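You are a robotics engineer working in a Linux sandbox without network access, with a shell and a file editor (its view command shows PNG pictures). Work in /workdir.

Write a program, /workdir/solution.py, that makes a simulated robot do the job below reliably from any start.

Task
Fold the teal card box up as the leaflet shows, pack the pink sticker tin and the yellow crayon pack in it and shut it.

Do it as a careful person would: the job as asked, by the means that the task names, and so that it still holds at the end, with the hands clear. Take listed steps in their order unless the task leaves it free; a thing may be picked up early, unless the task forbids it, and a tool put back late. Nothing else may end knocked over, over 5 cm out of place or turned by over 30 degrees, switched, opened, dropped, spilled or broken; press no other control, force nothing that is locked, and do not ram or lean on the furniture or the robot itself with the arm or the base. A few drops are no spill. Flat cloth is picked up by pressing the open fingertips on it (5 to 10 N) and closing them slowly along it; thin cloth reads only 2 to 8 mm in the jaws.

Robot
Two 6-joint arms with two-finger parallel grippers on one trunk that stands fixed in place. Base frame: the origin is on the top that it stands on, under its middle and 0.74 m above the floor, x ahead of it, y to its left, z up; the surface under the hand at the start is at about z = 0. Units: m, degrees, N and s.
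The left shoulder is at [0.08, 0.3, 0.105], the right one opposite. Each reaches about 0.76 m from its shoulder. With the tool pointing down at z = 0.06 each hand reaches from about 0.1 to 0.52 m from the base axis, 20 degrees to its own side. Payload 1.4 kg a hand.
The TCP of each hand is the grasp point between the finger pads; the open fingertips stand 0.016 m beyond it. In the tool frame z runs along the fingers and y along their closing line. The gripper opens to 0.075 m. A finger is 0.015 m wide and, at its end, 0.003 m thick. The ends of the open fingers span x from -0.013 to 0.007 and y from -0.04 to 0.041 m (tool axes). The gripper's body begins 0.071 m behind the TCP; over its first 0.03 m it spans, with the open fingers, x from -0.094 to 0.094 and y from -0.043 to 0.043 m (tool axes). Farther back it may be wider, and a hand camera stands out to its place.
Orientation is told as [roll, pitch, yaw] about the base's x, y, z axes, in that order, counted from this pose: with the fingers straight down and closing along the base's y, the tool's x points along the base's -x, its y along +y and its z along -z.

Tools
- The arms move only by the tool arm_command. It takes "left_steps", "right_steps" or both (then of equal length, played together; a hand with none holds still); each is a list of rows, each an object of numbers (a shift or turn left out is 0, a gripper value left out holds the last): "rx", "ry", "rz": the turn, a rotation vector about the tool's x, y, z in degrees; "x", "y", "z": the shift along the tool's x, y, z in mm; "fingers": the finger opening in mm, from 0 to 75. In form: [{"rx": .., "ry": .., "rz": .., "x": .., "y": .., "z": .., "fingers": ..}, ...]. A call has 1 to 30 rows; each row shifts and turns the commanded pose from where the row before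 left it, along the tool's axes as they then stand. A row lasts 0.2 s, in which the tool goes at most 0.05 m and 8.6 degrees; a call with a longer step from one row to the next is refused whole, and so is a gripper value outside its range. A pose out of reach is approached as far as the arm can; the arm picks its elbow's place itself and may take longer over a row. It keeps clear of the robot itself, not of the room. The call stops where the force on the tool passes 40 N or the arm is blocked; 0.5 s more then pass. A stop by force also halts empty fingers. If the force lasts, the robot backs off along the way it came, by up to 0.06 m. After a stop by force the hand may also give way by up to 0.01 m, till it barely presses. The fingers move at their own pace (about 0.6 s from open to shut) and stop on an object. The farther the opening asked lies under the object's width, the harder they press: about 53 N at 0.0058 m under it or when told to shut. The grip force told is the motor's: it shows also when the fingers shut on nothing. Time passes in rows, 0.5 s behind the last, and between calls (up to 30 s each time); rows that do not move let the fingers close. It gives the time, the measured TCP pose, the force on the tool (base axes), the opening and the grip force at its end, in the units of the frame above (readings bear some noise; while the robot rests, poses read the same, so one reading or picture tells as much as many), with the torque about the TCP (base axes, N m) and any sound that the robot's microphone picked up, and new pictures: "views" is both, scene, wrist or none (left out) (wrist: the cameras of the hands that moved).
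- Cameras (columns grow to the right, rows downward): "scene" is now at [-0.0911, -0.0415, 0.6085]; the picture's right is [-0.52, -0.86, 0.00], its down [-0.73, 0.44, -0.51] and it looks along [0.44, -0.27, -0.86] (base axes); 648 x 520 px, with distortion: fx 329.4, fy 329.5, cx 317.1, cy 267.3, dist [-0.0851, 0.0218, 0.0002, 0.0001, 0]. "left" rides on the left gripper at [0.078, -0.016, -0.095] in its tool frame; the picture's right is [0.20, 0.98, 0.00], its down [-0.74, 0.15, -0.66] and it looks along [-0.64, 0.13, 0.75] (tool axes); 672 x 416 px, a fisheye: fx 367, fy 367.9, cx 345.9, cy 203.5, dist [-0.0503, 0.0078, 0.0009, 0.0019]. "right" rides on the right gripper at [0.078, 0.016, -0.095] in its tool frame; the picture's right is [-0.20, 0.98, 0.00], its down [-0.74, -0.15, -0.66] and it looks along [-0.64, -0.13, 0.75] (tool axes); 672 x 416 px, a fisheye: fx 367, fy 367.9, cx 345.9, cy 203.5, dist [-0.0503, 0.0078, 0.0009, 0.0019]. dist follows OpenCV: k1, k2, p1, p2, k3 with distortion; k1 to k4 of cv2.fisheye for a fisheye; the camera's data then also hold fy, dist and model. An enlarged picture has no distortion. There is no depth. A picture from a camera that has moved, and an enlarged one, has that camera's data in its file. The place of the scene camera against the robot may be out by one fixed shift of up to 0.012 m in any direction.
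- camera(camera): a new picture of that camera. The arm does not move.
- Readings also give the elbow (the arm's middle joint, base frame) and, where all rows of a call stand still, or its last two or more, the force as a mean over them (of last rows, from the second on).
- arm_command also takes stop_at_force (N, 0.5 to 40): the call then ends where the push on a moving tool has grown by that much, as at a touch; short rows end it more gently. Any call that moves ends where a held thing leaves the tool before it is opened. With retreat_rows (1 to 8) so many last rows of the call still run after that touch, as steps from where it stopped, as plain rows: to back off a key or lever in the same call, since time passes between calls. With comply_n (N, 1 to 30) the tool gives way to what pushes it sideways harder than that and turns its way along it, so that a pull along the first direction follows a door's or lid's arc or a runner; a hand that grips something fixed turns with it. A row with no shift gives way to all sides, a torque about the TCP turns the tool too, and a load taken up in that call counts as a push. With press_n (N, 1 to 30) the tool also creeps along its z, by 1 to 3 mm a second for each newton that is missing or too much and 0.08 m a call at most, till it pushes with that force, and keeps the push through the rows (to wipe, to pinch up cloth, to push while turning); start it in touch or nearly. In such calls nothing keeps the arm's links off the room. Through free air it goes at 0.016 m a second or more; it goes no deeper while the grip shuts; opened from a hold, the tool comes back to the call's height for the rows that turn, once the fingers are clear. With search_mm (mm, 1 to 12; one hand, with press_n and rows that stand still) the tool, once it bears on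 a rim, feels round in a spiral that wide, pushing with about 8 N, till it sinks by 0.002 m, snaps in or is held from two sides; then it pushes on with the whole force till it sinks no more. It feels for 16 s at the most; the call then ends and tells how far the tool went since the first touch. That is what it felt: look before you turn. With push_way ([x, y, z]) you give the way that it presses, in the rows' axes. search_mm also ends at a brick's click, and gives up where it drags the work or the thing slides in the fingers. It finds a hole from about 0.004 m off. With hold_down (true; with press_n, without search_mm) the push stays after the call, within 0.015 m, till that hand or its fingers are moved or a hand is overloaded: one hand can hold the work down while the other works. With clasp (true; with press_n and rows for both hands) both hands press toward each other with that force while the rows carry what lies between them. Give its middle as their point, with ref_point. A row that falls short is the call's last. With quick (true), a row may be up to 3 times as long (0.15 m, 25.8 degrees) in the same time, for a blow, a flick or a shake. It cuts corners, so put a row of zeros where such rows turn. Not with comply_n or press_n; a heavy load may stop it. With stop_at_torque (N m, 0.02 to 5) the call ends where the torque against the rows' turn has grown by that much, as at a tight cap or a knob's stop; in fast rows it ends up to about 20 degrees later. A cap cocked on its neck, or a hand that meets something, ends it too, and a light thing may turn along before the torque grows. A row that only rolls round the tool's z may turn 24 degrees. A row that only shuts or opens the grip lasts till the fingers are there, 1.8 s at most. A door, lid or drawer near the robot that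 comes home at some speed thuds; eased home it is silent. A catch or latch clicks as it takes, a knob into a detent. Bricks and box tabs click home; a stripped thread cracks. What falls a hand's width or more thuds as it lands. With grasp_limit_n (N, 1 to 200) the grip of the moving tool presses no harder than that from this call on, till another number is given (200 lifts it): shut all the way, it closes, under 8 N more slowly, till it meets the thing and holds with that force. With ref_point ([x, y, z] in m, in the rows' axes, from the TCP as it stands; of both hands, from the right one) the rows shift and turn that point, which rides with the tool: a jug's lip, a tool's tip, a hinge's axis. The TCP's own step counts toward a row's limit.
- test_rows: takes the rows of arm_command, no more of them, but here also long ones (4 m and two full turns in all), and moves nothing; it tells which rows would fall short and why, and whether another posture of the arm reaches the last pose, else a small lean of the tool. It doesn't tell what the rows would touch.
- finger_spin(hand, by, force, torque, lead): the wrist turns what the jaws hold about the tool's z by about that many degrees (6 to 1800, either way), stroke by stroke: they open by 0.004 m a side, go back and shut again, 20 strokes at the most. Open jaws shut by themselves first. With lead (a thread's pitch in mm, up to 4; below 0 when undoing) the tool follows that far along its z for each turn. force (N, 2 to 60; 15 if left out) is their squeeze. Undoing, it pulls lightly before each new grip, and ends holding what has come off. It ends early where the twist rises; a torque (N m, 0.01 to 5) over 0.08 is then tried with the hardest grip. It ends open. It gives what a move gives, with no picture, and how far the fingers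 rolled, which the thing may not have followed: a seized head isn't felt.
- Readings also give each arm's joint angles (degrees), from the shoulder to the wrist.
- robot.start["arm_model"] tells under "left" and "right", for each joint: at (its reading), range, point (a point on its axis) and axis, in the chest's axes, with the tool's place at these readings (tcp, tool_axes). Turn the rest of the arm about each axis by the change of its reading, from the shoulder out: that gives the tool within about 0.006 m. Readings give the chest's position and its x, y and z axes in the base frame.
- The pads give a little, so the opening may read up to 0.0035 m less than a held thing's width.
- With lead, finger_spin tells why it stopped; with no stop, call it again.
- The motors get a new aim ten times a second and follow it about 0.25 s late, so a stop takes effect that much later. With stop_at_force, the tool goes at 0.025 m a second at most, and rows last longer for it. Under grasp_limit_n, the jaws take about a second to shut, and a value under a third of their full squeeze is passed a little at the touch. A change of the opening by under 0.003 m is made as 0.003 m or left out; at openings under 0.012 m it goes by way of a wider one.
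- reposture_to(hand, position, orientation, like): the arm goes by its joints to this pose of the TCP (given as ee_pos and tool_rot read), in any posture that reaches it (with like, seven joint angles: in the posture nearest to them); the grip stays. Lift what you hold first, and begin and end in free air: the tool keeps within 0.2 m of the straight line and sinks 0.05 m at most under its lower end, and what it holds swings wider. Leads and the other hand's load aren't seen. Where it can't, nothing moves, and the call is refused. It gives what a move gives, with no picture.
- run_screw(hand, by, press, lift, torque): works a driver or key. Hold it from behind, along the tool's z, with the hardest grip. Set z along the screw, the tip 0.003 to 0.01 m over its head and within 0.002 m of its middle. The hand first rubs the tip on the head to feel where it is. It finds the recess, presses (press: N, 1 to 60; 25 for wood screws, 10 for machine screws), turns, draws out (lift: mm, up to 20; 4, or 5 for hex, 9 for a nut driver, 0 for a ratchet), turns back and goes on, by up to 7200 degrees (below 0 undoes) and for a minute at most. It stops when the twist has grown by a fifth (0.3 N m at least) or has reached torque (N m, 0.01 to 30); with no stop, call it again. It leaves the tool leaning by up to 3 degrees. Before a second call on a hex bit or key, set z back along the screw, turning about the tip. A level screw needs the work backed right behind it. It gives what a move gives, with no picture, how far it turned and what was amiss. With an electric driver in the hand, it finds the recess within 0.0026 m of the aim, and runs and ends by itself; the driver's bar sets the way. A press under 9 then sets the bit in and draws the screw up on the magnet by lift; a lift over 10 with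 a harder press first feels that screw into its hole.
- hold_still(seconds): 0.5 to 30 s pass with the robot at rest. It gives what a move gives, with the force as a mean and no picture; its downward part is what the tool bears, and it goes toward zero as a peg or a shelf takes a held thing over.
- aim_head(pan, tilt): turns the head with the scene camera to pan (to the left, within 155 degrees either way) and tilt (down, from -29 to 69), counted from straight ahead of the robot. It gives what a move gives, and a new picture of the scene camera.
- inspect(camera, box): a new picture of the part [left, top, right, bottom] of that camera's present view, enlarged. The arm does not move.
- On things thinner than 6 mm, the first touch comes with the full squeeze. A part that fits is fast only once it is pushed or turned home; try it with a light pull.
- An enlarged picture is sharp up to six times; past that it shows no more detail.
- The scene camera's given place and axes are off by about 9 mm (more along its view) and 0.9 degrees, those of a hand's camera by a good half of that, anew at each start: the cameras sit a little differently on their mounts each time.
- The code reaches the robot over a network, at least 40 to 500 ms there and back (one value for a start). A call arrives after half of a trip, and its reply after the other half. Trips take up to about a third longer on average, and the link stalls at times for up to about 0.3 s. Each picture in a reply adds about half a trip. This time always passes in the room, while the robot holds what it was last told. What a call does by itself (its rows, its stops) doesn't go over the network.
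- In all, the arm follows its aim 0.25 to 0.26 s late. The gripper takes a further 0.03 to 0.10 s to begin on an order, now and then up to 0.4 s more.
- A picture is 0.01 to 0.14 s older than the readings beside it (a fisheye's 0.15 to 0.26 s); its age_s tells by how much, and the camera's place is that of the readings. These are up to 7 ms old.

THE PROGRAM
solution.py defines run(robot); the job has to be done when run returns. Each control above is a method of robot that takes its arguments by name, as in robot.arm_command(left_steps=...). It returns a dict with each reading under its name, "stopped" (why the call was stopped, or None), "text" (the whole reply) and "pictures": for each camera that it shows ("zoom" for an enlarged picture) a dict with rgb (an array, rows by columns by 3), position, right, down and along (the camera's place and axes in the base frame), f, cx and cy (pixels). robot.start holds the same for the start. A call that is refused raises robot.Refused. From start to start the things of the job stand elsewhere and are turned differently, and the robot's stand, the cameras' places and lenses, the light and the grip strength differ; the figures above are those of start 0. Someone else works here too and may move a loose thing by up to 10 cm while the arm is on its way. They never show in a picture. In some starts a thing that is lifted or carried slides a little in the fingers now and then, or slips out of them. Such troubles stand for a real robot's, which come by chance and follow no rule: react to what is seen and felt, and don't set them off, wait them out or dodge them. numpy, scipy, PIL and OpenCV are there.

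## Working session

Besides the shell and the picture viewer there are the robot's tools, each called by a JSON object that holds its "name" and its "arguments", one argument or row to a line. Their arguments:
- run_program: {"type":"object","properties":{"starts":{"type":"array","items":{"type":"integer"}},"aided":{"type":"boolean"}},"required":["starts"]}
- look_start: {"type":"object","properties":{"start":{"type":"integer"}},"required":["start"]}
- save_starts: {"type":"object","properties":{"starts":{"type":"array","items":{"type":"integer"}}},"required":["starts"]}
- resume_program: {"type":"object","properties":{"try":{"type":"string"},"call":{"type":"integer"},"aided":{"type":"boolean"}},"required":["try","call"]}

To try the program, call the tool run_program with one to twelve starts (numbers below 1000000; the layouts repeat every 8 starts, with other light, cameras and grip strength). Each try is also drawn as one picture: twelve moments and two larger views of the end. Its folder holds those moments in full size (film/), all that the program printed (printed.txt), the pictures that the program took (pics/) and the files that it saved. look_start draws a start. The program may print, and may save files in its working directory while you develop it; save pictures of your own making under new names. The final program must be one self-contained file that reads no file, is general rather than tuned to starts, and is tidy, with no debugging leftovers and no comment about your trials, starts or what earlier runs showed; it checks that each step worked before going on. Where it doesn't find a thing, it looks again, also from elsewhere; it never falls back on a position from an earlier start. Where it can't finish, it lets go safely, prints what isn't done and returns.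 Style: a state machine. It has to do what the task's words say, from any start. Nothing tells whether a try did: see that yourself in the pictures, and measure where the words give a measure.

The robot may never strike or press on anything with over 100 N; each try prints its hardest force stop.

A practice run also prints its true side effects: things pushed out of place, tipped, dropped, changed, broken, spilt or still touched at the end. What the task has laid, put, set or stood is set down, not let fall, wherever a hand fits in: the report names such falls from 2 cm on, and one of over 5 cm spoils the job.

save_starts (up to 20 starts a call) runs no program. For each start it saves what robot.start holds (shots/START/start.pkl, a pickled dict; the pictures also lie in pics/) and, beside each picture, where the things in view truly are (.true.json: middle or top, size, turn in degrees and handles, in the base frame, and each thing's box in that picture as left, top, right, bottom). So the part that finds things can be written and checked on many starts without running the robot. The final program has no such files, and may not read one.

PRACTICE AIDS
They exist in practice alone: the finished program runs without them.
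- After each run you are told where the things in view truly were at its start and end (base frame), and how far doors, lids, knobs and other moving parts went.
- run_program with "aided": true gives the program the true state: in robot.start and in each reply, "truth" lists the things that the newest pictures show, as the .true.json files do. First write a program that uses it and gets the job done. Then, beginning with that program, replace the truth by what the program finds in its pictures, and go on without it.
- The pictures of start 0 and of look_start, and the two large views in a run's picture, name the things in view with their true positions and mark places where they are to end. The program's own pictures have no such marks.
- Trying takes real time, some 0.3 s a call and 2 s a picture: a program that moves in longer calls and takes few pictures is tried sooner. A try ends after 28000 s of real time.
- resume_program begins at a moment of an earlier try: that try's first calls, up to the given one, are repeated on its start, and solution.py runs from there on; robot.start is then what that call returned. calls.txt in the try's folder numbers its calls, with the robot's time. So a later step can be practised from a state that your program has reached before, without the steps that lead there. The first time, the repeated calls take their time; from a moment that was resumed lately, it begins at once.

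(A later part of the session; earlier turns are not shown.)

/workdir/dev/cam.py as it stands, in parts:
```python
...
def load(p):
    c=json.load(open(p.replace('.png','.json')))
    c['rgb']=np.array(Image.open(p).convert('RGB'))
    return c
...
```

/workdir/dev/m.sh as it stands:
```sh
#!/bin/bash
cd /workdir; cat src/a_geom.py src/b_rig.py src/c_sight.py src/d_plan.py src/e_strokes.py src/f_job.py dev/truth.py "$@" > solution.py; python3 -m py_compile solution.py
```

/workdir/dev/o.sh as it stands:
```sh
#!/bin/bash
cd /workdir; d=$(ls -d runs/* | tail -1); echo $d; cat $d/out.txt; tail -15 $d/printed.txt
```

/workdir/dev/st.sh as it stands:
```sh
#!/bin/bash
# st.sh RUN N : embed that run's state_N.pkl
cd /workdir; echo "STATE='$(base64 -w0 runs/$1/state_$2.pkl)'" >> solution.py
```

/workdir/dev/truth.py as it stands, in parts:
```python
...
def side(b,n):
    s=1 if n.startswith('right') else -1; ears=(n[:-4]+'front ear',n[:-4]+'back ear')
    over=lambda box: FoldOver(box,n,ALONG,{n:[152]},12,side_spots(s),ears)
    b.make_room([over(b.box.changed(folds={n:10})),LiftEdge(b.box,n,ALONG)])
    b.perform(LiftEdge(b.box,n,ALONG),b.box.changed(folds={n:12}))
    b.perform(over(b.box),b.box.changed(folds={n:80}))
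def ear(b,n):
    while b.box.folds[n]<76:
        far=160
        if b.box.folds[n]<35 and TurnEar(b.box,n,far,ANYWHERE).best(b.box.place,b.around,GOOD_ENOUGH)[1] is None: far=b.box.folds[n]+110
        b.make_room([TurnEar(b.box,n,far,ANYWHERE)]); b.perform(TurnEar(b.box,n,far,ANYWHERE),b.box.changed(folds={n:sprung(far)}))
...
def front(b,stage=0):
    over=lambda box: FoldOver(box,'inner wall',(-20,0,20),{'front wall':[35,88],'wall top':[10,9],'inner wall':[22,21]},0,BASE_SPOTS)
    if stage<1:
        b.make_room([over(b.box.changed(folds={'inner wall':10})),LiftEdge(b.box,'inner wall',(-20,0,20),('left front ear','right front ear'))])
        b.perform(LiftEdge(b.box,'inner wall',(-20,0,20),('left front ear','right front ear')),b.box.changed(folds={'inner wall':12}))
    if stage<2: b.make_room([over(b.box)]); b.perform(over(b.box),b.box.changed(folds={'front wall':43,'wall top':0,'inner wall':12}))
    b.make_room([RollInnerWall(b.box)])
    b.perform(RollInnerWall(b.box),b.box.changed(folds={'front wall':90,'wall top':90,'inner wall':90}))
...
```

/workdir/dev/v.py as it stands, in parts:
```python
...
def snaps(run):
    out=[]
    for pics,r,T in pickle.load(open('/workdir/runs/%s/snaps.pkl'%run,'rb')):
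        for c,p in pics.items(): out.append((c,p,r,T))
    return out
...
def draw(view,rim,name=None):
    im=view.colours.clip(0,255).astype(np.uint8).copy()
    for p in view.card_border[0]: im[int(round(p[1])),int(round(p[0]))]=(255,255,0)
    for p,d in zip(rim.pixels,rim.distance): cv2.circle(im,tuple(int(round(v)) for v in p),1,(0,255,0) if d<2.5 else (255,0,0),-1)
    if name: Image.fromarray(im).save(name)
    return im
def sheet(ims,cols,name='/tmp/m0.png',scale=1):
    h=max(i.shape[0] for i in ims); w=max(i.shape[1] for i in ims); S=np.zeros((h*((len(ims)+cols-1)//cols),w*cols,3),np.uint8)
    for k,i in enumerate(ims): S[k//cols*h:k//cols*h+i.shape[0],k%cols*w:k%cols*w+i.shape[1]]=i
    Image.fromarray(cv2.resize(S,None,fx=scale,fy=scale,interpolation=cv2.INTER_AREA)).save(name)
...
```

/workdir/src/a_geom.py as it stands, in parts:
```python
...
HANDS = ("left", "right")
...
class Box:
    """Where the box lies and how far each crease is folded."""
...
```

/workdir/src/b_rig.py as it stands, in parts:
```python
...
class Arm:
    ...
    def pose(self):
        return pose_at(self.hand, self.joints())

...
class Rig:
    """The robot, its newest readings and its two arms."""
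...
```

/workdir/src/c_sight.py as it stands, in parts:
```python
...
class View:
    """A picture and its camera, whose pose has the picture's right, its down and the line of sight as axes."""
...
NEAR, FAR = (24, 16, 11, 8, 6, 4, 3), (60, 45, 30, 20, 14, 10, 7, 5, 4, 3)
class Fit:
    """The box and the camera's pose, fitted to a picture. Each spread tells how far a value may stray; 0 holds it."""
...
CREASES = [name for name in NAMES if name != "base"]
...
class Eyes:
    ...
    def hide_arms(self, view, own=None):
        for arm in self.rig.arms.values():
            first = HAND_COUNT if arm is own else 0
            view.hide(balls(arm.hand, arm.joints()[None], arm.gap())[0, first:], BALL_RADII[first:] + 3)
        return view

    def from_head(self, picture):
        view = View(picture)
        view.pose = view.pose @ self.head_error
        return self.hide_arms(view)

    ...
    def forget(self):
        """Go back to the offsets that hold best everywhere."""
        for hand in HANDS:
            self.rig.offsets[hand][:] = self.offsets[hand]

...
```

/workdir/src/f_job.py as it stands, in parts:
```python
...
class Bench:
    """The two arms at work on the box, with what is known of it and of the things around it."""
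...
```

```bash
cd /workdir; cat src/f_job.py dev/truth.py; tail -30 solution.py
```

```text
# ---------------------------------------------------------------- the job

FOLDED_ARM = np.array([0.0, -10, 95, 80, 0, 0])


class Bench:
    """The two arms at work on the box, with what is known of it and of the things around it."""

    def __init__(self, rig):
        self.rig, self.eyes = rig, Eyes(rig)
        self.box, self.leaflet, self.wall, self.items, self.parked = None, None, None, {}, {}

    @property
    def around(self):
        blocks = [(self.leaflet @ SHEET @ shift(0, 40, 150), np.array([213.0, 43, 152])),
                  (self.leaflet @ shift(0, 50, 125), np.array([213.0, 50, 125])),
                  (self.wall @ shift(95), np.array([100.0, 2000, 2000]))]
        return Room(blocks + [(place @ shift(z=ITEMS[name][2] / 2), ITEMS[name] / 2) for name, place in self.items.items()],
                    self.rig.offsets)

    def room(self):
        return self.around.including(self.box.blocks())

    def survey(self):
        """Find the blank, the leaflet and the wall before an arm moves."""
        for pan in None, 0, -35, 30:
            view = self.eyes.scene(pan)
            fit = find_blank(view)
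            view.pose = fit.pose
            self.box, self.leaflet = fit.box, find_leaflet(view, fit.box)
            if fit.share > 0.75 and self.leaflet is not None:
                self.wall = find_wall(view, self.box, self.leaflet)
                return
        raise Hitch("the blank and its leaflet are not both in view")

    def choose_parking(self):
        """Each arm waits folded and turned as far out of the head's view as there is room."""
        for (hand, arm), sign in zip(self.rig.arms.items(), (1, -1)):
            turns = np.arange(-30, 96, 5)
            options = FOLDED_ARM + np.outer(sign * turns, np.eye(6)[0])
            clear = np.minimum(self.around.clearance(hand, options, WIDE), 45)
            self.parked[hand] = options[(np.minimum.accumulate(clear + 45 * (turns < 0)) + 0.02 * turns - 45 * (turns < 0) + clear).argmax()]
            P("parking", hand, self.parked[hand], clear)

    def park(self, *arms):
        self.eyes.forget()
        for arm in arms or self.rig.arms.values():
            arm.travel(self.parked[arm.hand], self.room())

    def lookouts(self, arm, spots, count, room_needed):
        """Joint angles, unlike each other, from which the hand's camera looks at one of these spots of the box."""
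        poses = np.array([self.box.place @ shift(*spot) @ spin("z", turn) @ spin("x", lean) @ spin("y", tilt) @ shift(-100, 0, 125) @ DOWN
                          for spot in spots for turn in range(0, 360, 20) for lean in (-18, 0, 18) for tilt in (-10, 12, 30)])
        joints, other = joints_for(arm.hand, poses), arm.other()
        room = self.room().including([], self.around.covers(other.hand, other.joints(), other.gap())[0])
        joints = joints[room.joint_room(arm.hand, joints) > 5]
        clear = room.clearance(arm.hand, joints, WIDE) if len(joints) else np.zeros(0)
        joints, chosen = joints[clear > room_needed], []
        while len(chosen) < min(count, len(joints)):
            away = [np.linalg.norm((joints - taken) * [1, 1, 1, 1, 1, 0.4], axis=-1) for taken in chosen]
            chosen.append(joints[np.min(away, 0).argmax() if away else np.linalg.norm(joints - np.median(joints, 0), axis=-1).argmin()])
        return chosen

    def calibrate(self):
        """Show the flat blank to all three cameras, and so find their mounts' errors and those of the arms' readings."""
        self.park()
        self.eyes.scene(0)
        rough, view = self.box.place, self.eyes.close_up(self.corners())
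        fit, shots = Fit(view, place_box(view, self.box, (120, 120, 30)), 30, (1.0, 12)), []
        if fit.share < 0.75:
            raise Hitch("the blank is not where it was seen")
        self.box, head_pose, put_right = fit.box, fit.pose, HOME
        for hand, arm in self.rig.arms.items():
            views = []
            for joints in self.lookouts(arm, [(0, v, 0) for v in (-60, 50, 160)], 5, 40):
                arm.travel(joints, self.room(), WIDE)
                views.append(self.eyes.wrist(arm))
                fit = max((Fit(views[-1], self.box.changed(shift(dx, dy) @ put_right @ self.box.place), camera=(2.5, 20), reaches=FAR)
                           for dx in (-25, 0, 25) for dy in (-25, 0, 25)), key=Fit.merit)
                P("shot", hand, joints, fit.count, round(fit.share, 2))
                if fit.count > 60 and fit.share > 0.75:
                    shots.append((hand, arm.joints() - arm.offsets, self.box.place @ inverse(fit.box.place) @ fit.pose))
                    put_right = self.eyes.solve(shots)
            if sum(shot[0] == hand for shot in shots) < 3:
                raise Hitch(f"the {hand} hand's camera does not see the blank")
            self.eyes.set_mount(hand, views)
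            self.park(arm)
        put_right = self.eyes.solve(shots)
        self.eyes.head_error = self.eyes.head_error @ inverse(view.pose) @ put_right @ head_pose
        self.box = self.box.changed(put_right @ self.box.place)
        self.leaflet, self.wall = (self.box.place @ inverse(rough) @ place for place in (self.leaflet, self.wall))
        leaflet = find_leaflet(self.eyes.scene(), self.box)
        self.leaflet = self.leaflet if leaflet is None else leaflet

    def corners(self, box=None):
        return np.vstack(list((box or self.box).corners().values()))

    def register(self, arm):
        self.eyes.register(arm, self.box)

    def look(self, moved=()):
        """Find the box's place and folds anew; moved: the creases that may be far from where they are thought to be."""
        self.park()
        view = self.eyes.close_up(self.corners())
        fit = follow(view, self.box, moved, 15)
        if fit.share < 0.75:
            view = self.eyes.scene()
            view = self.eyes.close_up(self.corners(box := place_box(view, self.box, (135, 135, 48))))
            fit = follow(view, box, moved, 15)
        P("look", fit.count, round(fit.share, 2), {name: round(fit.doubts[name], 1) for name in moved})
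        self.box = fit.box
        compare(self.box)

    def perform(self, stroke, after=None):
        """Do a stroke where the box lies, then look at the result; after: the box as it is expected then."""
        score, hand, settings, holds = stroke.best(self.box.place, self.around, WORKABLE)
        P("--", type(stroke).__name__, round(score, 1), hand, settings if np.ndim(settings) < 2 else "", [carry(inverse(self.box.place) @ hold, [0, 0, TIP]) for hold in holds or ()], "call", self.rig.calls)
        if hand is None:
            raise Hitch("no hand can reach")
        arm = self.rig.arms[hand]
        stroke.do(self, arm, settings, holds)
        if holds:
            stroke.holds[-1].leave(arm.other())
        moved = [name for name in CREASES if after and after.folds[name] != self.box.folds[name]]
        self.box = after or self.box
        self.park(*([arm.other(), arm] if holds else [arm]))
        self.look(moved)
        show(arm, "SET")

    def room_for_box(self, places):
        """Least distance of the card, at any of these places, from the things around it and from the table's near edge."""
        rim = np.vstack([np.linspace(a, b, int(np.linalg.norm(b - a) / 20) + 2)
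                         for corners in self.box.changed(HOME).corners().values() for a, b in zip(corners, np.roll(corners, 1, 0))])
        points = np.vstack([carry(place, rim) for place in places])
        return min(self.around.distance(points).min(), points[:, 0].min() + 75)

    def make_room(self, strokes):
        """Move the box, if need be, to where the hands can do these strokes."""
        def score(place, least):
            result = np.inf
            for stroke in strokes:
                result = min(result, stroke.best(place, self.around, least)[0])
                if result <= least:
                    break
            return result

        for _ in range(4):
            start = self.box.place
            best, move = score(start, -300), None
            if best >= GOOD_ENOUGH:
                return
            walls = [wall for wall in ("right side", "left side") if 65 < self.box.folds[wall] < 110]
            x, y, yaw = unplanar(start)
            turns = range(-90, 91, 15) if walls else [0]
            changes = sorted(itertools.product(range(-140, 141, 20), range(-280, 281, 40), turns), key=lambda change: effort(*change))
            need = min(14.0, self.room_for_box([start]) - 1)
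            for dx, dy, turn in changes:
                cost, goal = 2 + effort(dx, dy, turn), planar(x + dx, y + dy, yaw + turn)
                if best + cost > 17:
                    break
                if not (140 < x + dx < 360 and abs(y + dy) < 260) or self.room_for_box([goal]) < 14:
                    continue
                value = min(score(goal, best + cost), 17.0)
                if value > best + cost and self.room_for_box(glide(start, goal, 7)) >= need:
                    stroke = Carry(self.box, goal, walls) if walls else Drag(self.box, goal)
                    if stroke.best(start, self.around, 0.0)[1]:
                        best, move = value - cost, stroke
            if move is None:
                return
            P("MOVE to", unplanar(move.goal), best)
            self.perform(move, self.box.changed(move.goal))


def effort(dx, dy, turn):
    return math.hypot(dx, dy) * 0.02 + abs(turn) * 0.04


def side_spots(sign):
    return [(-sign * u, v, cost) for u in (0, 50) for v, cost in ((-170, 10), (-110, 6), (-60, 0), (60, 0), (110, 6), (170, 10))]


ANYWHERE = [(u, v, cost) for u in (-50, 0, 50) for v, cost in ((-170, 3), (-110, 1), (-40, 0), (40, 0), (110, 1), (170, 3), (240, 4))]
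ALONG = (-50, -25, 0, 25, 50)

np.set_printoptions(precision=1,suppress=True,linewidth=170)
import pickle, time, traceback
OFF={'left':np.array([1.52,0.82,0.05,2.93,0.81,1.5]),'right':np.array([0.27,0.7,-0.1,0.26,-1.92,-1.97])}
TXT=open('out.txt','w')
def P(*a): print(*a,file=TXT,flush=True)
TRUTH={}; LAST={}; SNAPS=[]
FRESH=set()
def note(r):
    if r.get('pictures'): FRESH.clear(); FRESH.update(t['name'] for t in r.get('truth') or [])
    for t in r.get('truth') or []: TRUTH[t['name']]=t
    for k,v in r.items():
        if 'sound' in k or 'hear' in k or 'micro' in k: P('SOUND',k,v)
_ask=Rig.ask
def ask(s,c,**k):
    r=_ask(s,c,**k); note(r)
    if r.get('pictures'): SNAPS.append((r['pictures'],{a:v for a,v in s.reply.items() if a not in('pictures','truth','text','arm_model')},dict(TRUTH)))
    return r
Rig.ask=ask
def true_box():
    t=TRUTH['teal card box']; x,y=np.array(t['centre'][:2])*1000; yaw=t['yaw']
    for n in('lid','back wall'):
        u=TRUTH.get('teal card box '+n)
        if u and 'axis' in u and abs(TRUTH.get('teal card box back wall',{}).get('now',0))<3:
            d=np.array(u['centre'][:2])*1000-[x,y]; y2=math.degrees(math.atan2(-d[0],d[1]))
            if abs(y2-yaw)<0.8: yaw=y2; break
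    return Box(planar(x,y,yaw),{n:TRUTH['teal card box '+n]['now'] for n in PANELS if 'teal card box '+n in TRUTH})
def true_things():
    t=TRUTH.get('card box leaflet',dict(centre=[0.515,-0.027,0.133],yaw=-98)); L=planar(t['centre'][0]*1000,t['centre'][1]*1000,t['yaw'])
    out=[(L@shift(0,-96,0)@spin('x',-22)@shift(0,60,143),np.array([210,60,143.]))]
    for n in('pink sticker tin','yellow crayon pack'):
        if n in TRUTH:
            t=TRUTH[n]; out.append((shift(*np.array(t['centre'])*1000)@spin('z',t['yaw']),np.array(t['size'])*500))
    return out
def show(arm,tag='',frame=None):
    if 'teal card box' not in TRUTH: return
    h=arm.hand; r=arm.rig.reply; b=TRUTH['teal card box']; F=inverse(true_box().place if frame is None else frame); N=arm.pose(); A=arm.aim()
    P(tag,h[0],'tip',carry(F@N,[0,0,TIP]),'lag',F[:3,:3]@(carry(N,[0,0,TIP])-carry(A,[0,0,TIP])),'F',F[:3,:3]@r[h+'_ft_force'],'gap %.1f'%arm.gap(),'box',*[int(1000*c) for c in b['centre'][:2]],'%.0f'%b['yaw'],b['tilt'],
        ' '.join('%s=%.0f'%(''.join(w[0] for w in n[14:].split()),t['now']) for n,t in TRUTH.items() if 'now' in t and abs(t['now'])>1.5 and (tag=='SET' or abs(t['now']-LAST.get(n,0))>1.5)))
    if tag=='SET': LAST.update({n:t['now'] for n,t in TRUTH.items() if 'now' in t})
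def zoom(rig,pt,w=70):
    c=rig.ask('camera',camera='scene')['pictures']['scene']; d=np.array(pt)/1000-c['position']
    a,e=(d@c['right'])/(d@c['along']),(d@c['down'])/(d@c['along']); k=c['dist']; r2=a*a+e*e; q=1+k[0]*r2+k[1]*r2*r2
    u=np.clip(c['cx']+c['f']*a*q,w,648-w); v=np.clip(c['cy']+c['f']*e*q,w*.8,520-w*.8)
    rig.ask('inspect',camera='scene',box=[int(u-w),int(v-w*.8),int(u+w),int(v+w*.8)])
def compare(box):
    if 'teal card box' not in TRUTH: return
    t=true_box(); P('   seen-true',unplanar(box.place)-unplanar(t.place),' '.join('%s%+.0f'%(''.join(w[0] for w in n.split()),box.folds[n]-t.folds[n]) for n in CREASES if 'teal card box '+n in FRESH and abs(box.folds[n]-t.folds[n])>1.5))
_ask2=Rig.ask
def ask2(s,c,**k):
    r=_ask2(s,c,**k); s.calls+=1; return r
Rig.ask=ask2; Rig.calls=0
STATE=None
def state(b,tag=''):
    d=dict(head=b.eyes.head_error,mounts=b.eyes.mounts,offsets=b.eyes.offsets,box=(b.box.place,b.box.folds),leaflet=b.leaflet,wall=b.wall,items=b.items,parked=b.parked,extra=getattr(b,'extra',None))
    pickle.dump(d,open('state_%d.pkl'%b.rig.calls,'wb')); P('STATE',b.rig.calls,tag)
_look=Bench.look
def look(b,*a,**k): _look(b,*a,**k); state(b)
Bench.look=look
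def begin(robot):
    rig=Rig(robot); b=Bench(rig); note(robot.start)
    if STATE:
        import base64; d=pickle.loads(base64.b64decode(STATE)); e=b.eyes; e.head_error,e.mounts,e.offsets=d['head'],d['mounts'],d['offsets']; e.forget()
        b.box=Box(*d['box']); b.leaflet,b.wall,b.items,b.parked=d['leaflet'],d['wall'],d['items'],d['parked']; e.scene()
    else:
        b.survey(); compare(b.box); b.choose_parking(); b.calibrate(); compare(b.box)
        t=TRUTH.get('card box leaflet'); P('leaflet',unplanar(b.leaflet),t and (t['centre'],t['yaw']),'wall',unplanar(b.wall))
        for n in ITEMS:
            r=find_item(b.eyes.whole,n); t=TRUTH.get(n); P(n,r and (unplanar(r[0]),r[1]),t and (t['centre'],t['yaw']))
            if r: b.items[n]=r[0]
        state(b)
    return b
def run(robot):
    try: main(begin(robot))
    except Exception: P(traceback.format_exc())
    pickle.dump(SNAPS,open('snaps.pkl','wb'))
def side(b,n):
    s=1 if n.startswith('right') else -1; ears=(n[:-4]+'front ear',n[:-4]+'back ear')
    over=lambda box: FoldOver(box,n,ALONG,{n:[152]},12,side_spots(s),ears)
    b.make_room([over(b.box.changed(folds={n:10})),LiftEdge(b.box,n,ALONG)])
    b.perform(LiftEdge(b.box,n,ALONG),b.box.changed(folds={n:12}))
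    b.perform(over(b.box),b.box.changed(folds={n:80}))
def ear(b,n):
    while b.box.folds[n]<76:
        far=160
        if b.box.folds[n]<35 and TurnEar(b.box,n,far,ANYWHERE).best(b.box.place,b.around,GOOD_ENOUGH)[1] is None: far=b.box.folds[n]+110
        b.make_room([TurnEar(b.box,n,far,ANYWHERE)]); b.perform(TurnEar(b.box,n,far,ANYWHERE),b.box.changed(folds={n:sprung(far)}))
BASE_SPOTS=[(u,v,c) for u in(-45,-20,0,20,45) for v,c in((20,0),(40,0),(55,1))]
def front(b,stage=0):
    over=lambda box: FoldOver(box,'inner wall',(-20,0,20),{'front wall':[35,88],'wall top':[10,9],'inner wall':[22,21]},0,BASE_SPOTS)
    if stage<1:
        b.make_room([over(b.box.changed(folds={'inner wall':10})),LiftEdge(b.box,'inner wall',(-20,0,20),('left front ear','right front ear'))])
        b.perform(LiftEdge(b.box,'inner wall',(-20,0,20),('left front ear','right front ear')),b.box.changed(folds={'inner wall':12}))
    if stage<2: b.make_room([over(b.box)]); b.perform(over(b.box),b.box.changed(folds={'front wall':43,'wall top':0,'inner wall':12}))
    b.make_room([RollInnerWall(b.box)])
    b.perform(RollInnerWall(b.box),b.box.changed(folds={'front wall':90,'wall top':90,'inner wall':90}))
SLOW=[0,None]
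_play=Arm.play
def play(s,poses,gaps=None,**k):
    n=SLOW[0]
    if not n or len(poses)<=n or 'press_n' in k or SLOW[1]: return _play(s,poses,gaps,**k)
    for i in range(0,len(poses),n):
        _play(s,poses[i:i+n],gaps if np.ndim(gaps)==0 else gaps[i:i+n],**k); show(s,'  .%d'%i)
Arm.play=play
_travel=Arm.travel
def travel(s,*a,**k):
    SLOW[1]='travel'
    try: _travel(s,*a,**k)
    finally: SLOW[1]=None
Arm.travel=travel
def fine(b,tag):
    r=b.rig.reply
    P(tag,' '.join('%s=%.1f'%(''.join(w[0] for w in n[14:].split()),t['now']) for n,t in TRUTH.items() if 'now' in t and abs(t['now'])>1.5),'FL',r['left_ft_force'],'FR',r['right_ft_force'],'gap %.1f %.1f'%(r['left_finger_gap']*1e3,r['right_finger_gap']*1e3),[l for l in r['text'].split('\n') if 'ound' in l or 'click' in l])
def lid_spots(n):
    if n=='lid flap': return [(u,140+y,abs(u)*0.02+c) for u in(-45,0,45) for y,c in((35,1),(50,0),(65,1))]
    s=1 if n.startswith('right') else -1
    return [(-s*u,140+y,c) for u in(0,35,60) for y,c in((40,1),(80,0),(120,0))]
def lidpart(b,n):
    pl={'right lid wing':(-30,-18,-5),'left lid wing':(5,18,30),'lid flap':(-30,0,30)}[n]
    over=lambda box: FoldOver(box,n,pl,{n:[165]},10,lid_spots(n))
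    b.make_room([over(b.box.changed(folds={n:10})),LiftEdge(b.box,n,pl)])
    b.perform(LiftEdge(b.box,n,pl),b.box.changed(folds={n:12}))
    b.perform(over(b.box),b.box.changed(folds={n:88}))
    b.perform(RollInnerWall(b.box),b.box.changed(folds={'front wall':90,'wall top':90,'inner wall':90}))
SLOW=[0,None]
_play=Arm.play
def play(s,poses,gaps=None,**k):
    n=SLOW[0]
    if not n or len(poses)<=n or 'press_n' in k or SLOW[1]: return _play(s,poses,gaps,**k)
    for i in range(0,len(poses),n):
        _play(s,poses[i:i+n],gaps if np.ndim(gaps)==0 else gaps[i:i+n],**k); show(s,'  .%d'%i)
Arm.play=play
_travel=Arm.travel
def travel(s,*a,**k):
    SLOW[1]='travel'
    try: _travel(s,*a,**k)
    finally: SLOW[1]=None
Arm.travel=travel
def fine(b,tag):
    r=b.rig.reply
    P(tag,' '.join('%s=%.1f'%(''.join(w[0] for w in n[14:].split()),t['now']) for n,t in TRUTH.items() if 'now' in t and abs(t['now'])>1.5),'FL',r['left_ft_force'],'FR',r['right_ft_force'],'gap %.1f %.1f'%(r['left_finger_gap']*1e3,r['right_finger_gap']*1e3),[l for l in r['text'].split('\n') if 'ound' in l or 'click' in l])
def lid_spots(n):
    if n=='lid flap': return [(u,140+y,abs(u)*0.02+c) for u in(-45,0,45) for y,c in((35,1),(50,0),(65,1))]
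    s=1 if n.startswith('right') else -1
    return [(-s*u,140+y,c) for u in(0,35,60) for y,c in((40,1),(80,0),(120,0))]
def lidpart(b,n):
    pl={'right lid wing':(-30,-18,-5),'left lid wing':(5,18,30),'lid flap':(-30,0,30)}[n]
    over=lambda box: FoldOver(box,n,pl,{n:[165]},10,lid_spots(n))
    b.make_room([over(b.box.changed(folds={n:10})),LiftEdge(b.box,n,pl)])
    b.perform(LiftEdge(b.box,n,pl),b.box.changed(folds={n:12}))
    b.perform(over(b.box),b.box.changed(folds={n:88}))
def main(b):
    side(b,'right side')
```

{"name": "run_program", "arguments": {
  "starts": [6],
  "aided": true
}}

```text
start 6: the program ran to its end; ended at 217 s after 72 calls; force stops 0; side effects: none; picture: runs/050_start6/film.png
truly, at the start (base frame, m): teal card box middle [0.214, -0.122, 0.002], turned 1.0 degrees; pink sticker tin middle [0.169, -0.439, 0.009], turned 30.0 degrees; teal card box inside top [0.214, -0.12, 0.003], turned 1.0 degrees; yellow crayon pack middle [0.328, -0.404, 0.008], turned 32.0 degrees; teal card box right lid wing middle [0.321, 0.099, 0.002], turned to 0.0 degrees (shut 90.0, open 0.0); teal card box lid flap middle [0.211, 0.196, 0.002], turned to 0.0 degrees (shut 90.0, open 0.0); teal card box lid middle [0.212, 0.095, 0.002], turned to 0.0 degrees (shut 90.0, open 0.0); teal card box right back ear middle [0.334, -0.013, 0.002], turned to 0.0 degrees (shut 90.0, open 0.0); card box leaflet middle [0.515, -0.027, 0.133], turned -98.0 degrees; teal card box left lid wing middle [0.102, 0.097, 0.002], turned to 0.0 degrees (shut 90.0, open 0.0); teal card box back wall middle [0.213, -0.011, 0.002], turned to -0.0 degrees (shut 90.0, open 0.0); teal card box inner wall middle [0.216, -0.297, 0.002], turned to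 -0.0 degrees (shut 90.0, open 0.0); teal card box wall top middle [0.216, -0.265, 0.002], turned to -0.0 degrees (shut 90.0, open 0.0); teal card box left front ear middle [0.095, -0.231, 0.002], turned to -0.0 degrees (shut 90.0, open 0.0); teal card box right side middle [0.335, -0.12, 0.002], turned to -0.0 degrees (shut 90.0, open 0.0); teal card box front wall middle [0.215, -0.232, 0.002], turned to -0.0 degrees (shut 90.0, open 0.0)
truly, at the end (base frame, m): teal card box middle [0.224, -0.125, 0.002], turned 1.0 degrees; pink sticker tin middle [0.169, -0.439, 0.009], turned 30.0 degrees; teal card box inside top [0.224, -0.123, 0.003], turned 1.0 degrees; yellow crayon pack middle [0.328, -0.404, 0.008], turned 32.0 degrees; teal card box inner wall middle [0.227, -0.3, 0.002], turned to -0.0 degrees (shut 90.0, open 0.0); teal card box left front ear middle [0.106, -0.234, 0.002], turned to -0.0 degrees (shut 90.0, open 0.0); teal card box wall top middle [0.227, -0.268, 0.002], turned to -0.0 degrees (shut 90.0, open 0.0); teal card box front wall middle [0.226, -0.235, 0.002], turned to 0.0 degrees (shut 90.0, open 0.0); teal card box lid flap middle [0.219, 0.192, 0.002], turned to 0.0 degrees (shut 90.0, open 0.0); teal card box right front ear middle [0.326, -0.231, 0.029], turned to -1.1 degrees (shut 90.0, open 0.0)
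truly, parts that move: teal card box right lid wing turns from 90 (shut) to 0 (open) degrees: 0 at the start, 0 to 0 on the way, 0 at the end; teal card box lid flap turns from 90 (shut) to 0 (open) degrees: 0 at the start, 0 to 0 on the way, 0 at the end; teal card box lid turns from 90 (shut) to 0 (open) degrees: 0 at the start, -0.1 to 0 on the way, -0.1 at the end; teal card box right back ear turns from 90 (shut) to 0 (open) degrees: 0 at the start, -7.9 to 0.1 on the way, -1.1 at the end; teal card box left lid wing turns from 90 (shut) to 0 (open) degrees: 0 at the start, 0 to 0 on the way, 0 at the end; teal card box back wall turns from 90 (shut) to 0 (open) degrees: -0 at the start, -0 to 0.1 on the way, 0.1 at the end; teal card box inner wall turns from 90 (shut) to 0 (open) degrees: -0 at the start, -0 to -0 on the way, -0 at the end; teal card box wall top turns from 90 (shut) to 0 (open) degrees: -0 at the start, -0 to -0 on the way, -0 at the end
```

```bash
cd /workdir; dev/o.sh | cut -c1-190
```

```text
runs/050_start6
   seen-true [-17.8   4.8   0.4] 
parking left [ 95. -10.  95.  80.   0.   0.] [32. 32. 32. 32. 32. 32. 32. 32. 32. 32. 32. 32. 32. 32. 32. 32. 32. 32. 32. 32. 32. 32. 32. 32. 32. 32.]
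parking right [-95. -10.  95.  80.   0.   0.] [32. 32. 32. 32. 32. 32. 32. 32. 32. 32. 32. 32. 32. 32. 32. 32. 32. 32. 32. 32. 32. 32. 32. 32. 32. 32.]
shot left [-61.9   4.8 102.9  64.3  -6.   36.7] 226 0.96
solve [11.6 -5.9 -0.3 -0.6 -0.7  0.5  4.   1.  -0.4  0.   0.   0.   0.   0.   0. ] rms [0.1 0.4 0.  0.  0.2 0.9]
shot left [-43.4 -21.4 128.   58.6 -31.6 -83.6] 211 0.99
solve [11.4 -5.6 -0.1 -0.9  0.1 -0.9  4.5  0.6 -1.   0.   0.   0.   0.   0.   0. ] rms [0.3 0.4 0.  4.8 4.9 0.7]
shot left [-62.9  27.4  76.5  61.6 -31.7 -83.1] 232 0.93
solve [ 8.8  1.5 -0.3 -0.3  0.2 -1.1  5.1  0.5 -0.4  0.   0.   0.   0.   0.   0. ] rms [0.8 0.2 0.2 5.9 4.  1.5]
shot left [-81.7 -27.1 131.9  53.4  27.5  97.9] 315 0.98
solve [ 9.2 -5.8 -0.2 -0.6  0.2 -0.8  5.   0.9 -0.4  0.   0.   0.   0.   0.   0. ] rms [0.4 0.3 0.3 3.7 7.8 0.6]
shot left [-85.6  22.4  80.2  75.4  29.9  94. ] 287 0.95
solve [ 9.3 -2.2 -0.3 -0.4  0.  -0.9  5.4  1.  -0.2  0.   0.   0.   0.   0.   0. ] rms [0.5 0.4 0.2 3.  5.9 1.1]
mount left [ 0.  -0.  -0.1 -2.7 -1.2 -9.3] [-0.1  0.1  0.1 -0.1]
shot right [ 58.2  -1.4 109.3  64.7   6.8 -42.3] 208 0.96
solve [15.1  0.2  0.3  0.6  0.6  0.1  3.9  0.8  0.3  1.6 -1.   1.6  0.4 -2.1 -1.2] rms [0.6 0.4 0.2 1.3 2.1 0.8]
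shot right [ 44.2 -37.2 136.7  56.   25.2 104. ] 208 0.97
solve [16.8 -0.5  0.6  0.9  0.7  0.   3.8  0.8  0.3  1.6 -0.5  1.   0.4 -2.2 -1.7] rms [0.5 0.4 0.2 4.1 2.1 0.8]
shot right [54.1 14.6 90.6 73.  30.  93.6] 256 0.89
solve [17.5 -2.3  0.8  0.9  0.9 -0.2  3.8  0.8  0.2  2.2  0.   0.2  0.6 -2.1 -1.1] rms [0.5 0.4 0.2 3.6 2.2 0.9]
shot right [  77.7  -37.2  136.7   56.   -25.2 -103.9] 271 0.91
solve [16.9 -1.6  0.7  0.9  0.8 -0.1  3.8  0.8  0.2  1.9 -0.2  0.4  0.8 -2.3 -1.3] rms [0.5 0.4 0.2 3.6 2.2 0.9]
shot right [ 85.4  13.3  92.2  71.3 -29.8 -96.4] 223 0.92
solve [17.1 -1.9  0.7  0.9  0.9 -0.1  3.8  0.8  0.2  1.8 -0.1  0.3  0.9 -2.4 -1.5] rms [0.4 0.4 0.2 3.5 2.1 0.8]
mount right [ 0.  -0.  -0.1 -1.7 -4.3 -3. ] [-0.   0.   0.  -0.1]
solve [19.  -1.2  1.   1.3  0.8 -0.   3.8  0.8  0.2  1.8  0.3  0.   0.7 -2.2 -1.7] rms [0.4 0.4 0.2 1.4 2.2 0.8]
   seen-true [-5.7  1.5  1.4] 
leaflet [506.9 -16.6 -96.8] ([0.515, -0.027, 0.133], -98.0) wall [669.1 -27.5   1.3]
pink sticker tin (array([ 187.8, -410.8,  126.4]), np.float64(26.892556015497487)) ([0.169, -0.439, 0.009], 30.0)
yellow crayon pack (array([ 330.4, -401.7,   33.1]), np.float64(1.6524262794575346)) ([0.328, -0.404, 0.008], 32.0)
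STATE 36 
-- LiftEdge 20.0 right (0, 0, -1) [] call 36
register right 209 0.91 [-2.2  2.7  2.3]
lean 1.0 -1.0
pinch r tip [ 1.3 24.9 -1.7] lag [ 1.3 -2.9  0. ] F [-3.6 -2.2 25.3] gap 63.9 box 217 -122 1 0 
roll r tip [ 1.  27.4 14.9] lag [ 1.   4.2 -5.9] F [-2.2 -2.5  8. ] gap 39.4 box 228 -125 1 0 rs=10
look 400 0.96 {'right side': np.float64(0.5)}
   seen-true [-5.7  0.8  1.3] lfe+2
STATE 51 
SET r tip [-193.  -408.4  186.1] lag [-0.8 -0.1 -1. ] F [ 1.3 -0.8  0.7] gap 75.1 box 224 -124 1 0 rs=10
-- FoldOver 9.0 right (-25, -15, 0, -1) [array([-50.,  60.,   3.])] call 51
hold l tip [-57.   60.1   5.7] lag [0.  0.3 0.1] F [-4.2  3.2 18. ] gap 0.0 box 224 -124 1 0 
register right 168 0.9 [-1.   3.2  2.2]
error 1.7181840584633115
over r tip [-26.7 -41.   25.8] lag [-1.7 14.7 -2.4] F [-1.8  4.8  2.6] gap 36.0 box 224 -125 1 0 rs=133
press r tip [-25.8 -42.8  22.7] lag [-0.8 12.9  0.1] F [-1.7  2.8 11.8] gap 36.0 box 224 -125 1 0 rbe=-8 rs=139 rfe=-8
look 390 0.96 {'right side': np.float64(0.3)}
   seen-true [-5.3  1.5  1.5] rfe-2 lfe+2
STATE 72 
SET r tip [-188.4 -409.9  186.9] lag [ 1.9 -1.6 -0.1] F [-0.1 -0.3  0.8] gap 36.0 box 224 -125 1 0 rs=75
```

View /workdir/runs/050_start6/film.png

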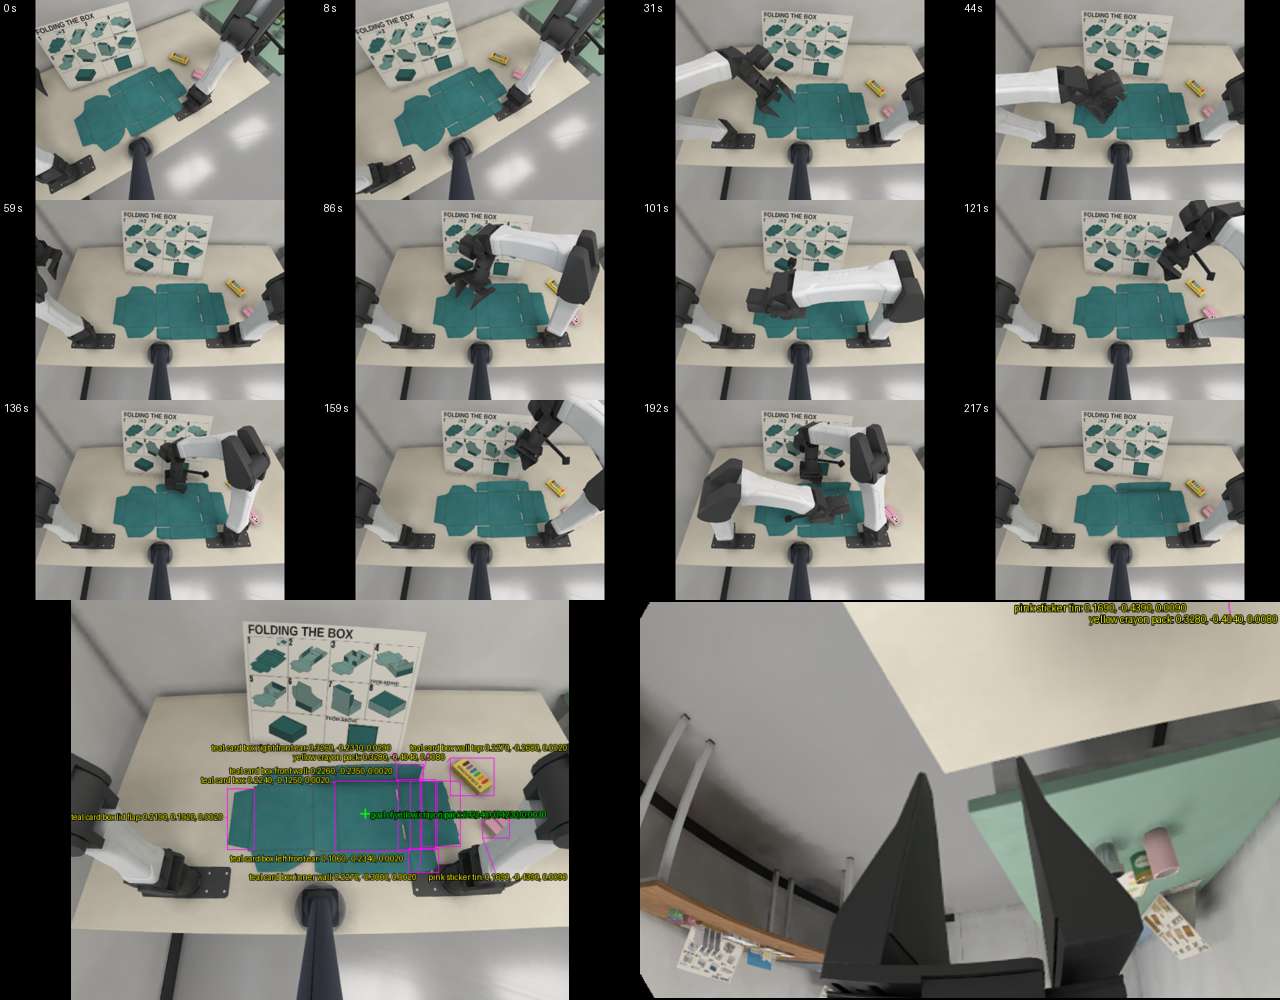

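```bash
cd /workdir; cat > /tmp/x.py <<'E'
def main(b):
    side(b,'left side')
    for n in ('right front ear','left front ear','right back ear','left back ear'): ear(b,n)
    front(b)
E
dev/m.sh /tmp/x.py; dev/st.sh 050_start6 72
```

```text
(no output)
```

{"name": "resume_program", "arguments": {
  "try": "050_start6",
  "call": 72,
  "aided": true
}}

```text
start 6: the program ran to its end; ended at 309 s after 35 calls; force stops 0; side effects: mail box is still touched; picture: runs/051_start6/film.png
truly, at the start (base frame, m): teal card box middle [0.214, -0.122, 0.002], turned 1.0 degrees; pink sticker tin middle [0.169, -0.439, 0.009], turned 30.0 degrees; teal card box inside top [0.214, -0.12, 0.003], turned 1.0 degrees; yellow crayon pack middle [0.328, -0.404, 0.008], turned 32.0 degrees; teal card box right lid wing middle [0.321, 0.099, 0.002], turned to 0.0 degrees (shut 90.0, open 0.0); teal card box lid flap middle [0.211, 0.196, 0.002], turned to 0.0 degrees (shut 90.0, open 0.0); teal card box lid middle [0.212, 0.095, 0.002], turned to 0.0 degrees (shut 90.0, open 0.0); teal card box right back ear middle [0.334, -0.013, 0.002], turned to 0.0 degrees (shut 90.0, open 0.0); card box leaflet middle [0.515, -0.027, 0.133], turned -98.0 degrees; teal card box left lid wing middle [0.102, 0.097, 0.002], turned to 0.0 degrees (shut 90.0, open 0.0); teal card box back wall middle [0.213, -0.011, 0.002], turned to -0.0 degrees (shut 90.0, open 0.0); teal card box inner wall middle [0.216, -0.297, 0.002], turned to -0.0 degrees (shut 90.0, open 0.0); teal card box wall top middle [0.216, -0.265, 0.002], turned to -0.0 degrees (shut 90.0, open 0.0); teal card box left front ear middle [0.095, -0.231, 0.002], turned to -0.0 degrees (shut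 90.0, open 0.0); teal card box right side middle [0.335, -0.12, 0.002], turned to -0.0 degrees (shut 90.0, open 0.0); teal card box front wall middle [0.215, -0.232, 0.002], turned to -0.0 degrees (shut 90.0, open 0.0)
truly, at the end (base frame, m): teal card box middle [0.288, 0.109, 0.002], turned 1.0 degrees; pink sticker tin middle [0.169, -0.439, 0.009], turned 30.0 degrees; teal card box inside top [0.288, 0.11, 0.003], turned 1.0 degrees; yellow crayon pack middle [0.328, -0.404, 0.008], turned 32.0 degrees; teal card box right back ear middle [0.386, 0.218, 0.029], turned to -1.1 degrees (shut 90.0, open 0.0); teal card box left side middle [0.167, 0.106, 0.006], turned to 8.0 degrees (shut 90.0, open 0.0); teal card box right side middle [0.388, 0.111, 0.029], turned to 72.9 degrees (shut 90.0, open 0.0); teal card box back wall middle [0.286, 0.219, 0.002], turned to 0.2 degrees (shut 90.0, open 0.0); teal card box left front ear middle [0.17, -0.001, 0.006], turned to 0.0 degrees (shut 90.0, open 0.0); teal card box left back ear middle [0.166, 0.214, 0.006], turned to 0.8 degrees (shut 90.0, open 0.0); teal card box front wall middle [0.29, -0.002, 0.002], turned to 0.0 degrees (shut 90.0, open 0.0); teal card box lid middle [0.284, 0.325, 0.002], turned to -0.1 degrees (shut 90.0, open 0.0); teal card box right front ear middle [0.39, 0.003, 0.029], turned to -1.0 degrees (shut 90.0, open 0.0); teal card box right lid wing middle [0.393, 0.33, 0.002], turned to 0.0 degrees (shut 90.0, open 0.0); teal card box wall top middle [0.29, -0.035, 0.002], turned to -0.0 degrees (shut 90.0, open 0.0); teal card box inner wall middle [0.291, -0.066, 0.002], turned to -0.0 degrees (shut 90.0, open 0.0)
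truly, parts that move: teal card box right lid wing turns from 90 (shut) to 0 (open) degrees: 0 at the start, 0 to 0 on the way, 0 at the end; teal card box lid flap turns from 90 (shut) to 0 (open) degrees: 0 at the start, 0 to 0 on the way, 0 at the end; teal card box lid turns from 90 (shut) to 0 (open) degrees: 0 at the start, -0.1 to 0.3 on the way, -0.1 at the end; teal card box right back ear turns from 90 (shut) to 0 (open) degrees: 0 at the start, -7.9 to 0.1 on the way, -1.1 at the end; teal card box left lid wing turns from 90 (shut) to 0 (open) degrees: 0 at the start, 0 to 0.4 on the way, 0.3 at the end; teal card box back wall turns from 90 (shut) to 0 (open) degrees: -0 at the start, -0 to 0.4 on the way, 0.2 at the end; teal card box inner wall turns from 90 (shut) to 0 (open) degrees: -0 at the start, -0 to -0 on the way, -0 at the end; teal card box wall top turns from 90 (shut) to 0 (open) degrees: -0 at the start, -0 to -0 on the way, -0 at the end
```

```bash
cd /workdir; dev/o.sh | cut -c1-190
```

```text
runs/051_start6
MOVE to [278.7 116.5   2.3] 10.052273249258807
-- Carry 11.3 left  [] call 1
register left 153 0.86 [-0.3 -3.   0.6]
gripped l tip [92.2 44.1 33.5] lag [-0.5 -0.2  1.4] F [ 2.3 -2.2  1.9] gap 2.4 box 226 -125 1 0 rs=72
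look 381 0.98 {}
   seen-true [-11.5   4.3   1.1] lbe-3
STATE 13 
SET l tip [-240.4  432.9  187.1] lag [0.3 0.4 0.1] F [-0.6  0.5 -0.4] gap 36.4 box 290 109 1 0 rs=73
-- LiftEdge 20.0 left (0, 0, -1) [] call 13
register left 135 0.92 [ 1.9 -0.4  0.5]
lean 1.0 1.0
lean 1.0 -0.38
pinch l tip [ 2.7 27.3 -0.6] lag [ 2.6 -0.5  0.2] F [-2.8  3.3 26.1] gap 65.6 box 288 109 1 0 
roll l tip [ 1.7 22.9 17.7] lag [ 1.7  0.  -4.5] F [ 0.9 -1.1  5.7] gap 52.4 box 288 109 1 0 ls=8
look 380 0.98 {'left side': np.float64(0.5)}
   seen-true [-11.1   4.2   1.2] lbe-3
STATE 28 
SET l tip [-239.6  432.1  186.7] lag [ 1.   0.8 -0.4] F [-0.7  1.2  0.9] gap 74.5 box 288 109 1 0 rs=73 ls=8
-- FoldOver 17.0 right (-50, -30, 0, 1) [array([50., 60.,  3.])] call 28
hold l tip [37.2 64.2  0.4] lag [-0.4 -1.3  0. ] F [-1.4  3.5 18.5] gap 0.0 box 288 109 1 0 
register right 191 0.6 [-0.3 -2.7 -1.9]
Traceback (most recent call last):
  File "solution.py", line 1649, in run
    try: main(begin(robot))
         ~~~~^^^^^^^^^^^^^^
  File "solution.py", line 1700, in main
    side(b,'left side')
    ~~~~^^^^^^^^^^^^^^^
  File "solution.py", line 1657, in side
    b.perform(over(b.box),b.box.changed(folds={n:80}))
    ~~~~~~~~~^^^^^^^^^^^^^^^^^^^^^^^^^^^^^^^^^^^^^^^^^
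  File "solution.py", line 1513, in perform
    stroke.do(self, arm, settings, holds)
    ~~~~~~~~~^^^^^^^^^^^^^^^^^^^^^^^^^^^^
  File "solution.py", line 1224, in do
    job.register(arm)
    ~~~~~~~~~~~~^^^^^
  File "solution.py", line 1491, in register
    self.eyes.register(arm, self.box)
    ~~~~~~~~~~~~~~~~~~^^^^^^^^^^^^^^^
  File "solution.py", line 961, in register
    raise Hitch("the box is not where it was seen")
<run_path>.Hitch: the box is not where it was seen
```

```bash
cd /workdir; cat dev/v.py; ls runs/051_start6 runs/051_start6/pics
```

```text
import sys,os,pickle,time; sys.path.insert(0,'/workdir'); os.chdir('/tmp')
from solution import *
import solution
from PIL import Image
def snaps(run):
    out=[]
    for pics,r,T in pickle.load(open('/workdir/runs/%s/snaps.pkl'%run,'rb')):
        for c,p in pics.items(): out.append((c,p,r,T))
    return out
def tbox(T):
    TRUTH.clear(); TRUTH.update(T); return true_box()
class FakeRig: pass
def reading(r,h):
    pose=shift(*np.array(r[h+'_ee_pos'])*1000); pose[:3,:3]=Rotation.from_euler('xyz',r[h+'_tool_rot'],degrees=True).as_matrix()@DOWN[:3,:3]; return pose
def draw(view,rim,name=None):
    im=view.colours.clip(0,255).astype(np.uint8).copy()
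    for p in view.card_border[0]: im[int(round(p[1])),int(round(p[0]))]=(255,255,0)
    for p,d in zip(rim.pixels,rim.distance): cv2.circle(im,tuple(int(round(v)) for v in p),1,(0,255,0) if d<2.5 else (255,0,0),-1)
    if name: Image.fromarray(im).save(name)
    return im
def sheet(ims,cols,name='/tmp/m0.png',scale=1):
    h=max(i.shape[0] for i in ims); w=max(i.shape[1] for i in ims); S=np.zeros((h*((len(ims)+cols-1)//cols),w*cols,3),np.uint8)
    for k,i in enumerate(ims): S[k//cols*h:k//cols*h+i.shape[0],k%cols*w:k%cols*w+i.shape[1]]=i
    Image.fromarray(cv2.resize(S,None,fx=scale,fy=scale,interpolation=cv2.INTER_AREA)).save(name)
def plot(x,y,w=200,h=150):
    im=np.full((h,w,3),255,np.uint8); cv2.rectangle(im,(0,0),(w-1,h-1),(0,0,0)); x0,x1=min(x),max(x); m=np.median(y); y0,y1=m-2.5,m+2.5
    X=lambda a:int(10+(a-x0)/(x1-x0+1e-9)*(w-20)); Y=lambda b:int(h-10-(b-y0)/(y1-y0)*(h-20))
    cv2.line(im,(X(0),0),(X(0),h),(200,200,200))
    for a,b in zip(x,y): cv2.circle(im,(X(a),Y(b)),2,(200,0,0),-1)
    cv2.putText(im,'x %.1f..%.1f y %.1f+-2.5'%(x0,x1,m),(3,12),0,.38,(0,0,200)); return im
runs/051_start6:
calls.txt
film
film.png
out.txt
pics
printed.txt
snaps.pkl
solution.py
state_13.pkl
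state_28.pkl

runs/051_start6/pics:
096_zoom.json
096_zoom.png
097_scene.json
097_scene.png
102_left.json
102_left.png
111_zoom.json
111_zoom.png
115_left.json
115_left.png
128_zoom.json
128_zoom.png
136_right.json
136_right.png
```

```bash
cd /workdir; cat >> dev/v.py <<'E'
def fake(run,n):
    """Bench with the state n of a run, and a rig that replays readings"""
    class R:
        class Refused(Exception): pass
    S=snaps(run); R.start=S[0][2]; rig=Rig(R); b=Bench(rig)
    d=pickle.load(open('/workdir/runs/%s/state_%d.pkl'%(run,n),'rb')); e=b.eyes; e.head_error,e.mounts,e.offsets=d['head'],d['mounts'],d['offsets']; e.forget()
    b.box=Box(*d['box']); b.leaflet,b.wall,b.items,b.parked=d['leaflet'],d['wall'],d['items'],d['parked']
    return b,S
def view_of(b,snap):
    c,p,r,T=snap; b.rig.reply=r; e=b.eyes
    if c in HANDS:
        v=View(p); arm=b.rig.arms[c]; v.pose=arm.pose()@e.mounts[c]; return e.hide_arms(v,arm)
    return e.from_head(p)
E
cat > /tmp/t.py <<'E'
from v import *
b,S=fake('051_start6',28); v=view_of(b,S[-1])
fit=Fit(v,b.box,camera=(0.8,6),folds=dict.fromkeys(CREASES,1.0),reaches=FAR[1:]); print(fit.count,fit.share)
a=draw(v,fit.rim); a[v.blind]=a[v.blind]//2+[60,0,60]
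sheet([a],1,scale=2)
E
cd dev; PYTHONPATH=. python3 /tmp/t.py
```

```text
Traceback (most recent call last):
  File "/tmp/t.py", line 1, in <module>
    from v import *
  File "/workdir/dev/v.py", line 2, in <module>
    from solution import *
  File "/workdir/solution.py", line 6, in <module>
    import cv2
ModuleNotFoundError: No module named 'cv2'
```

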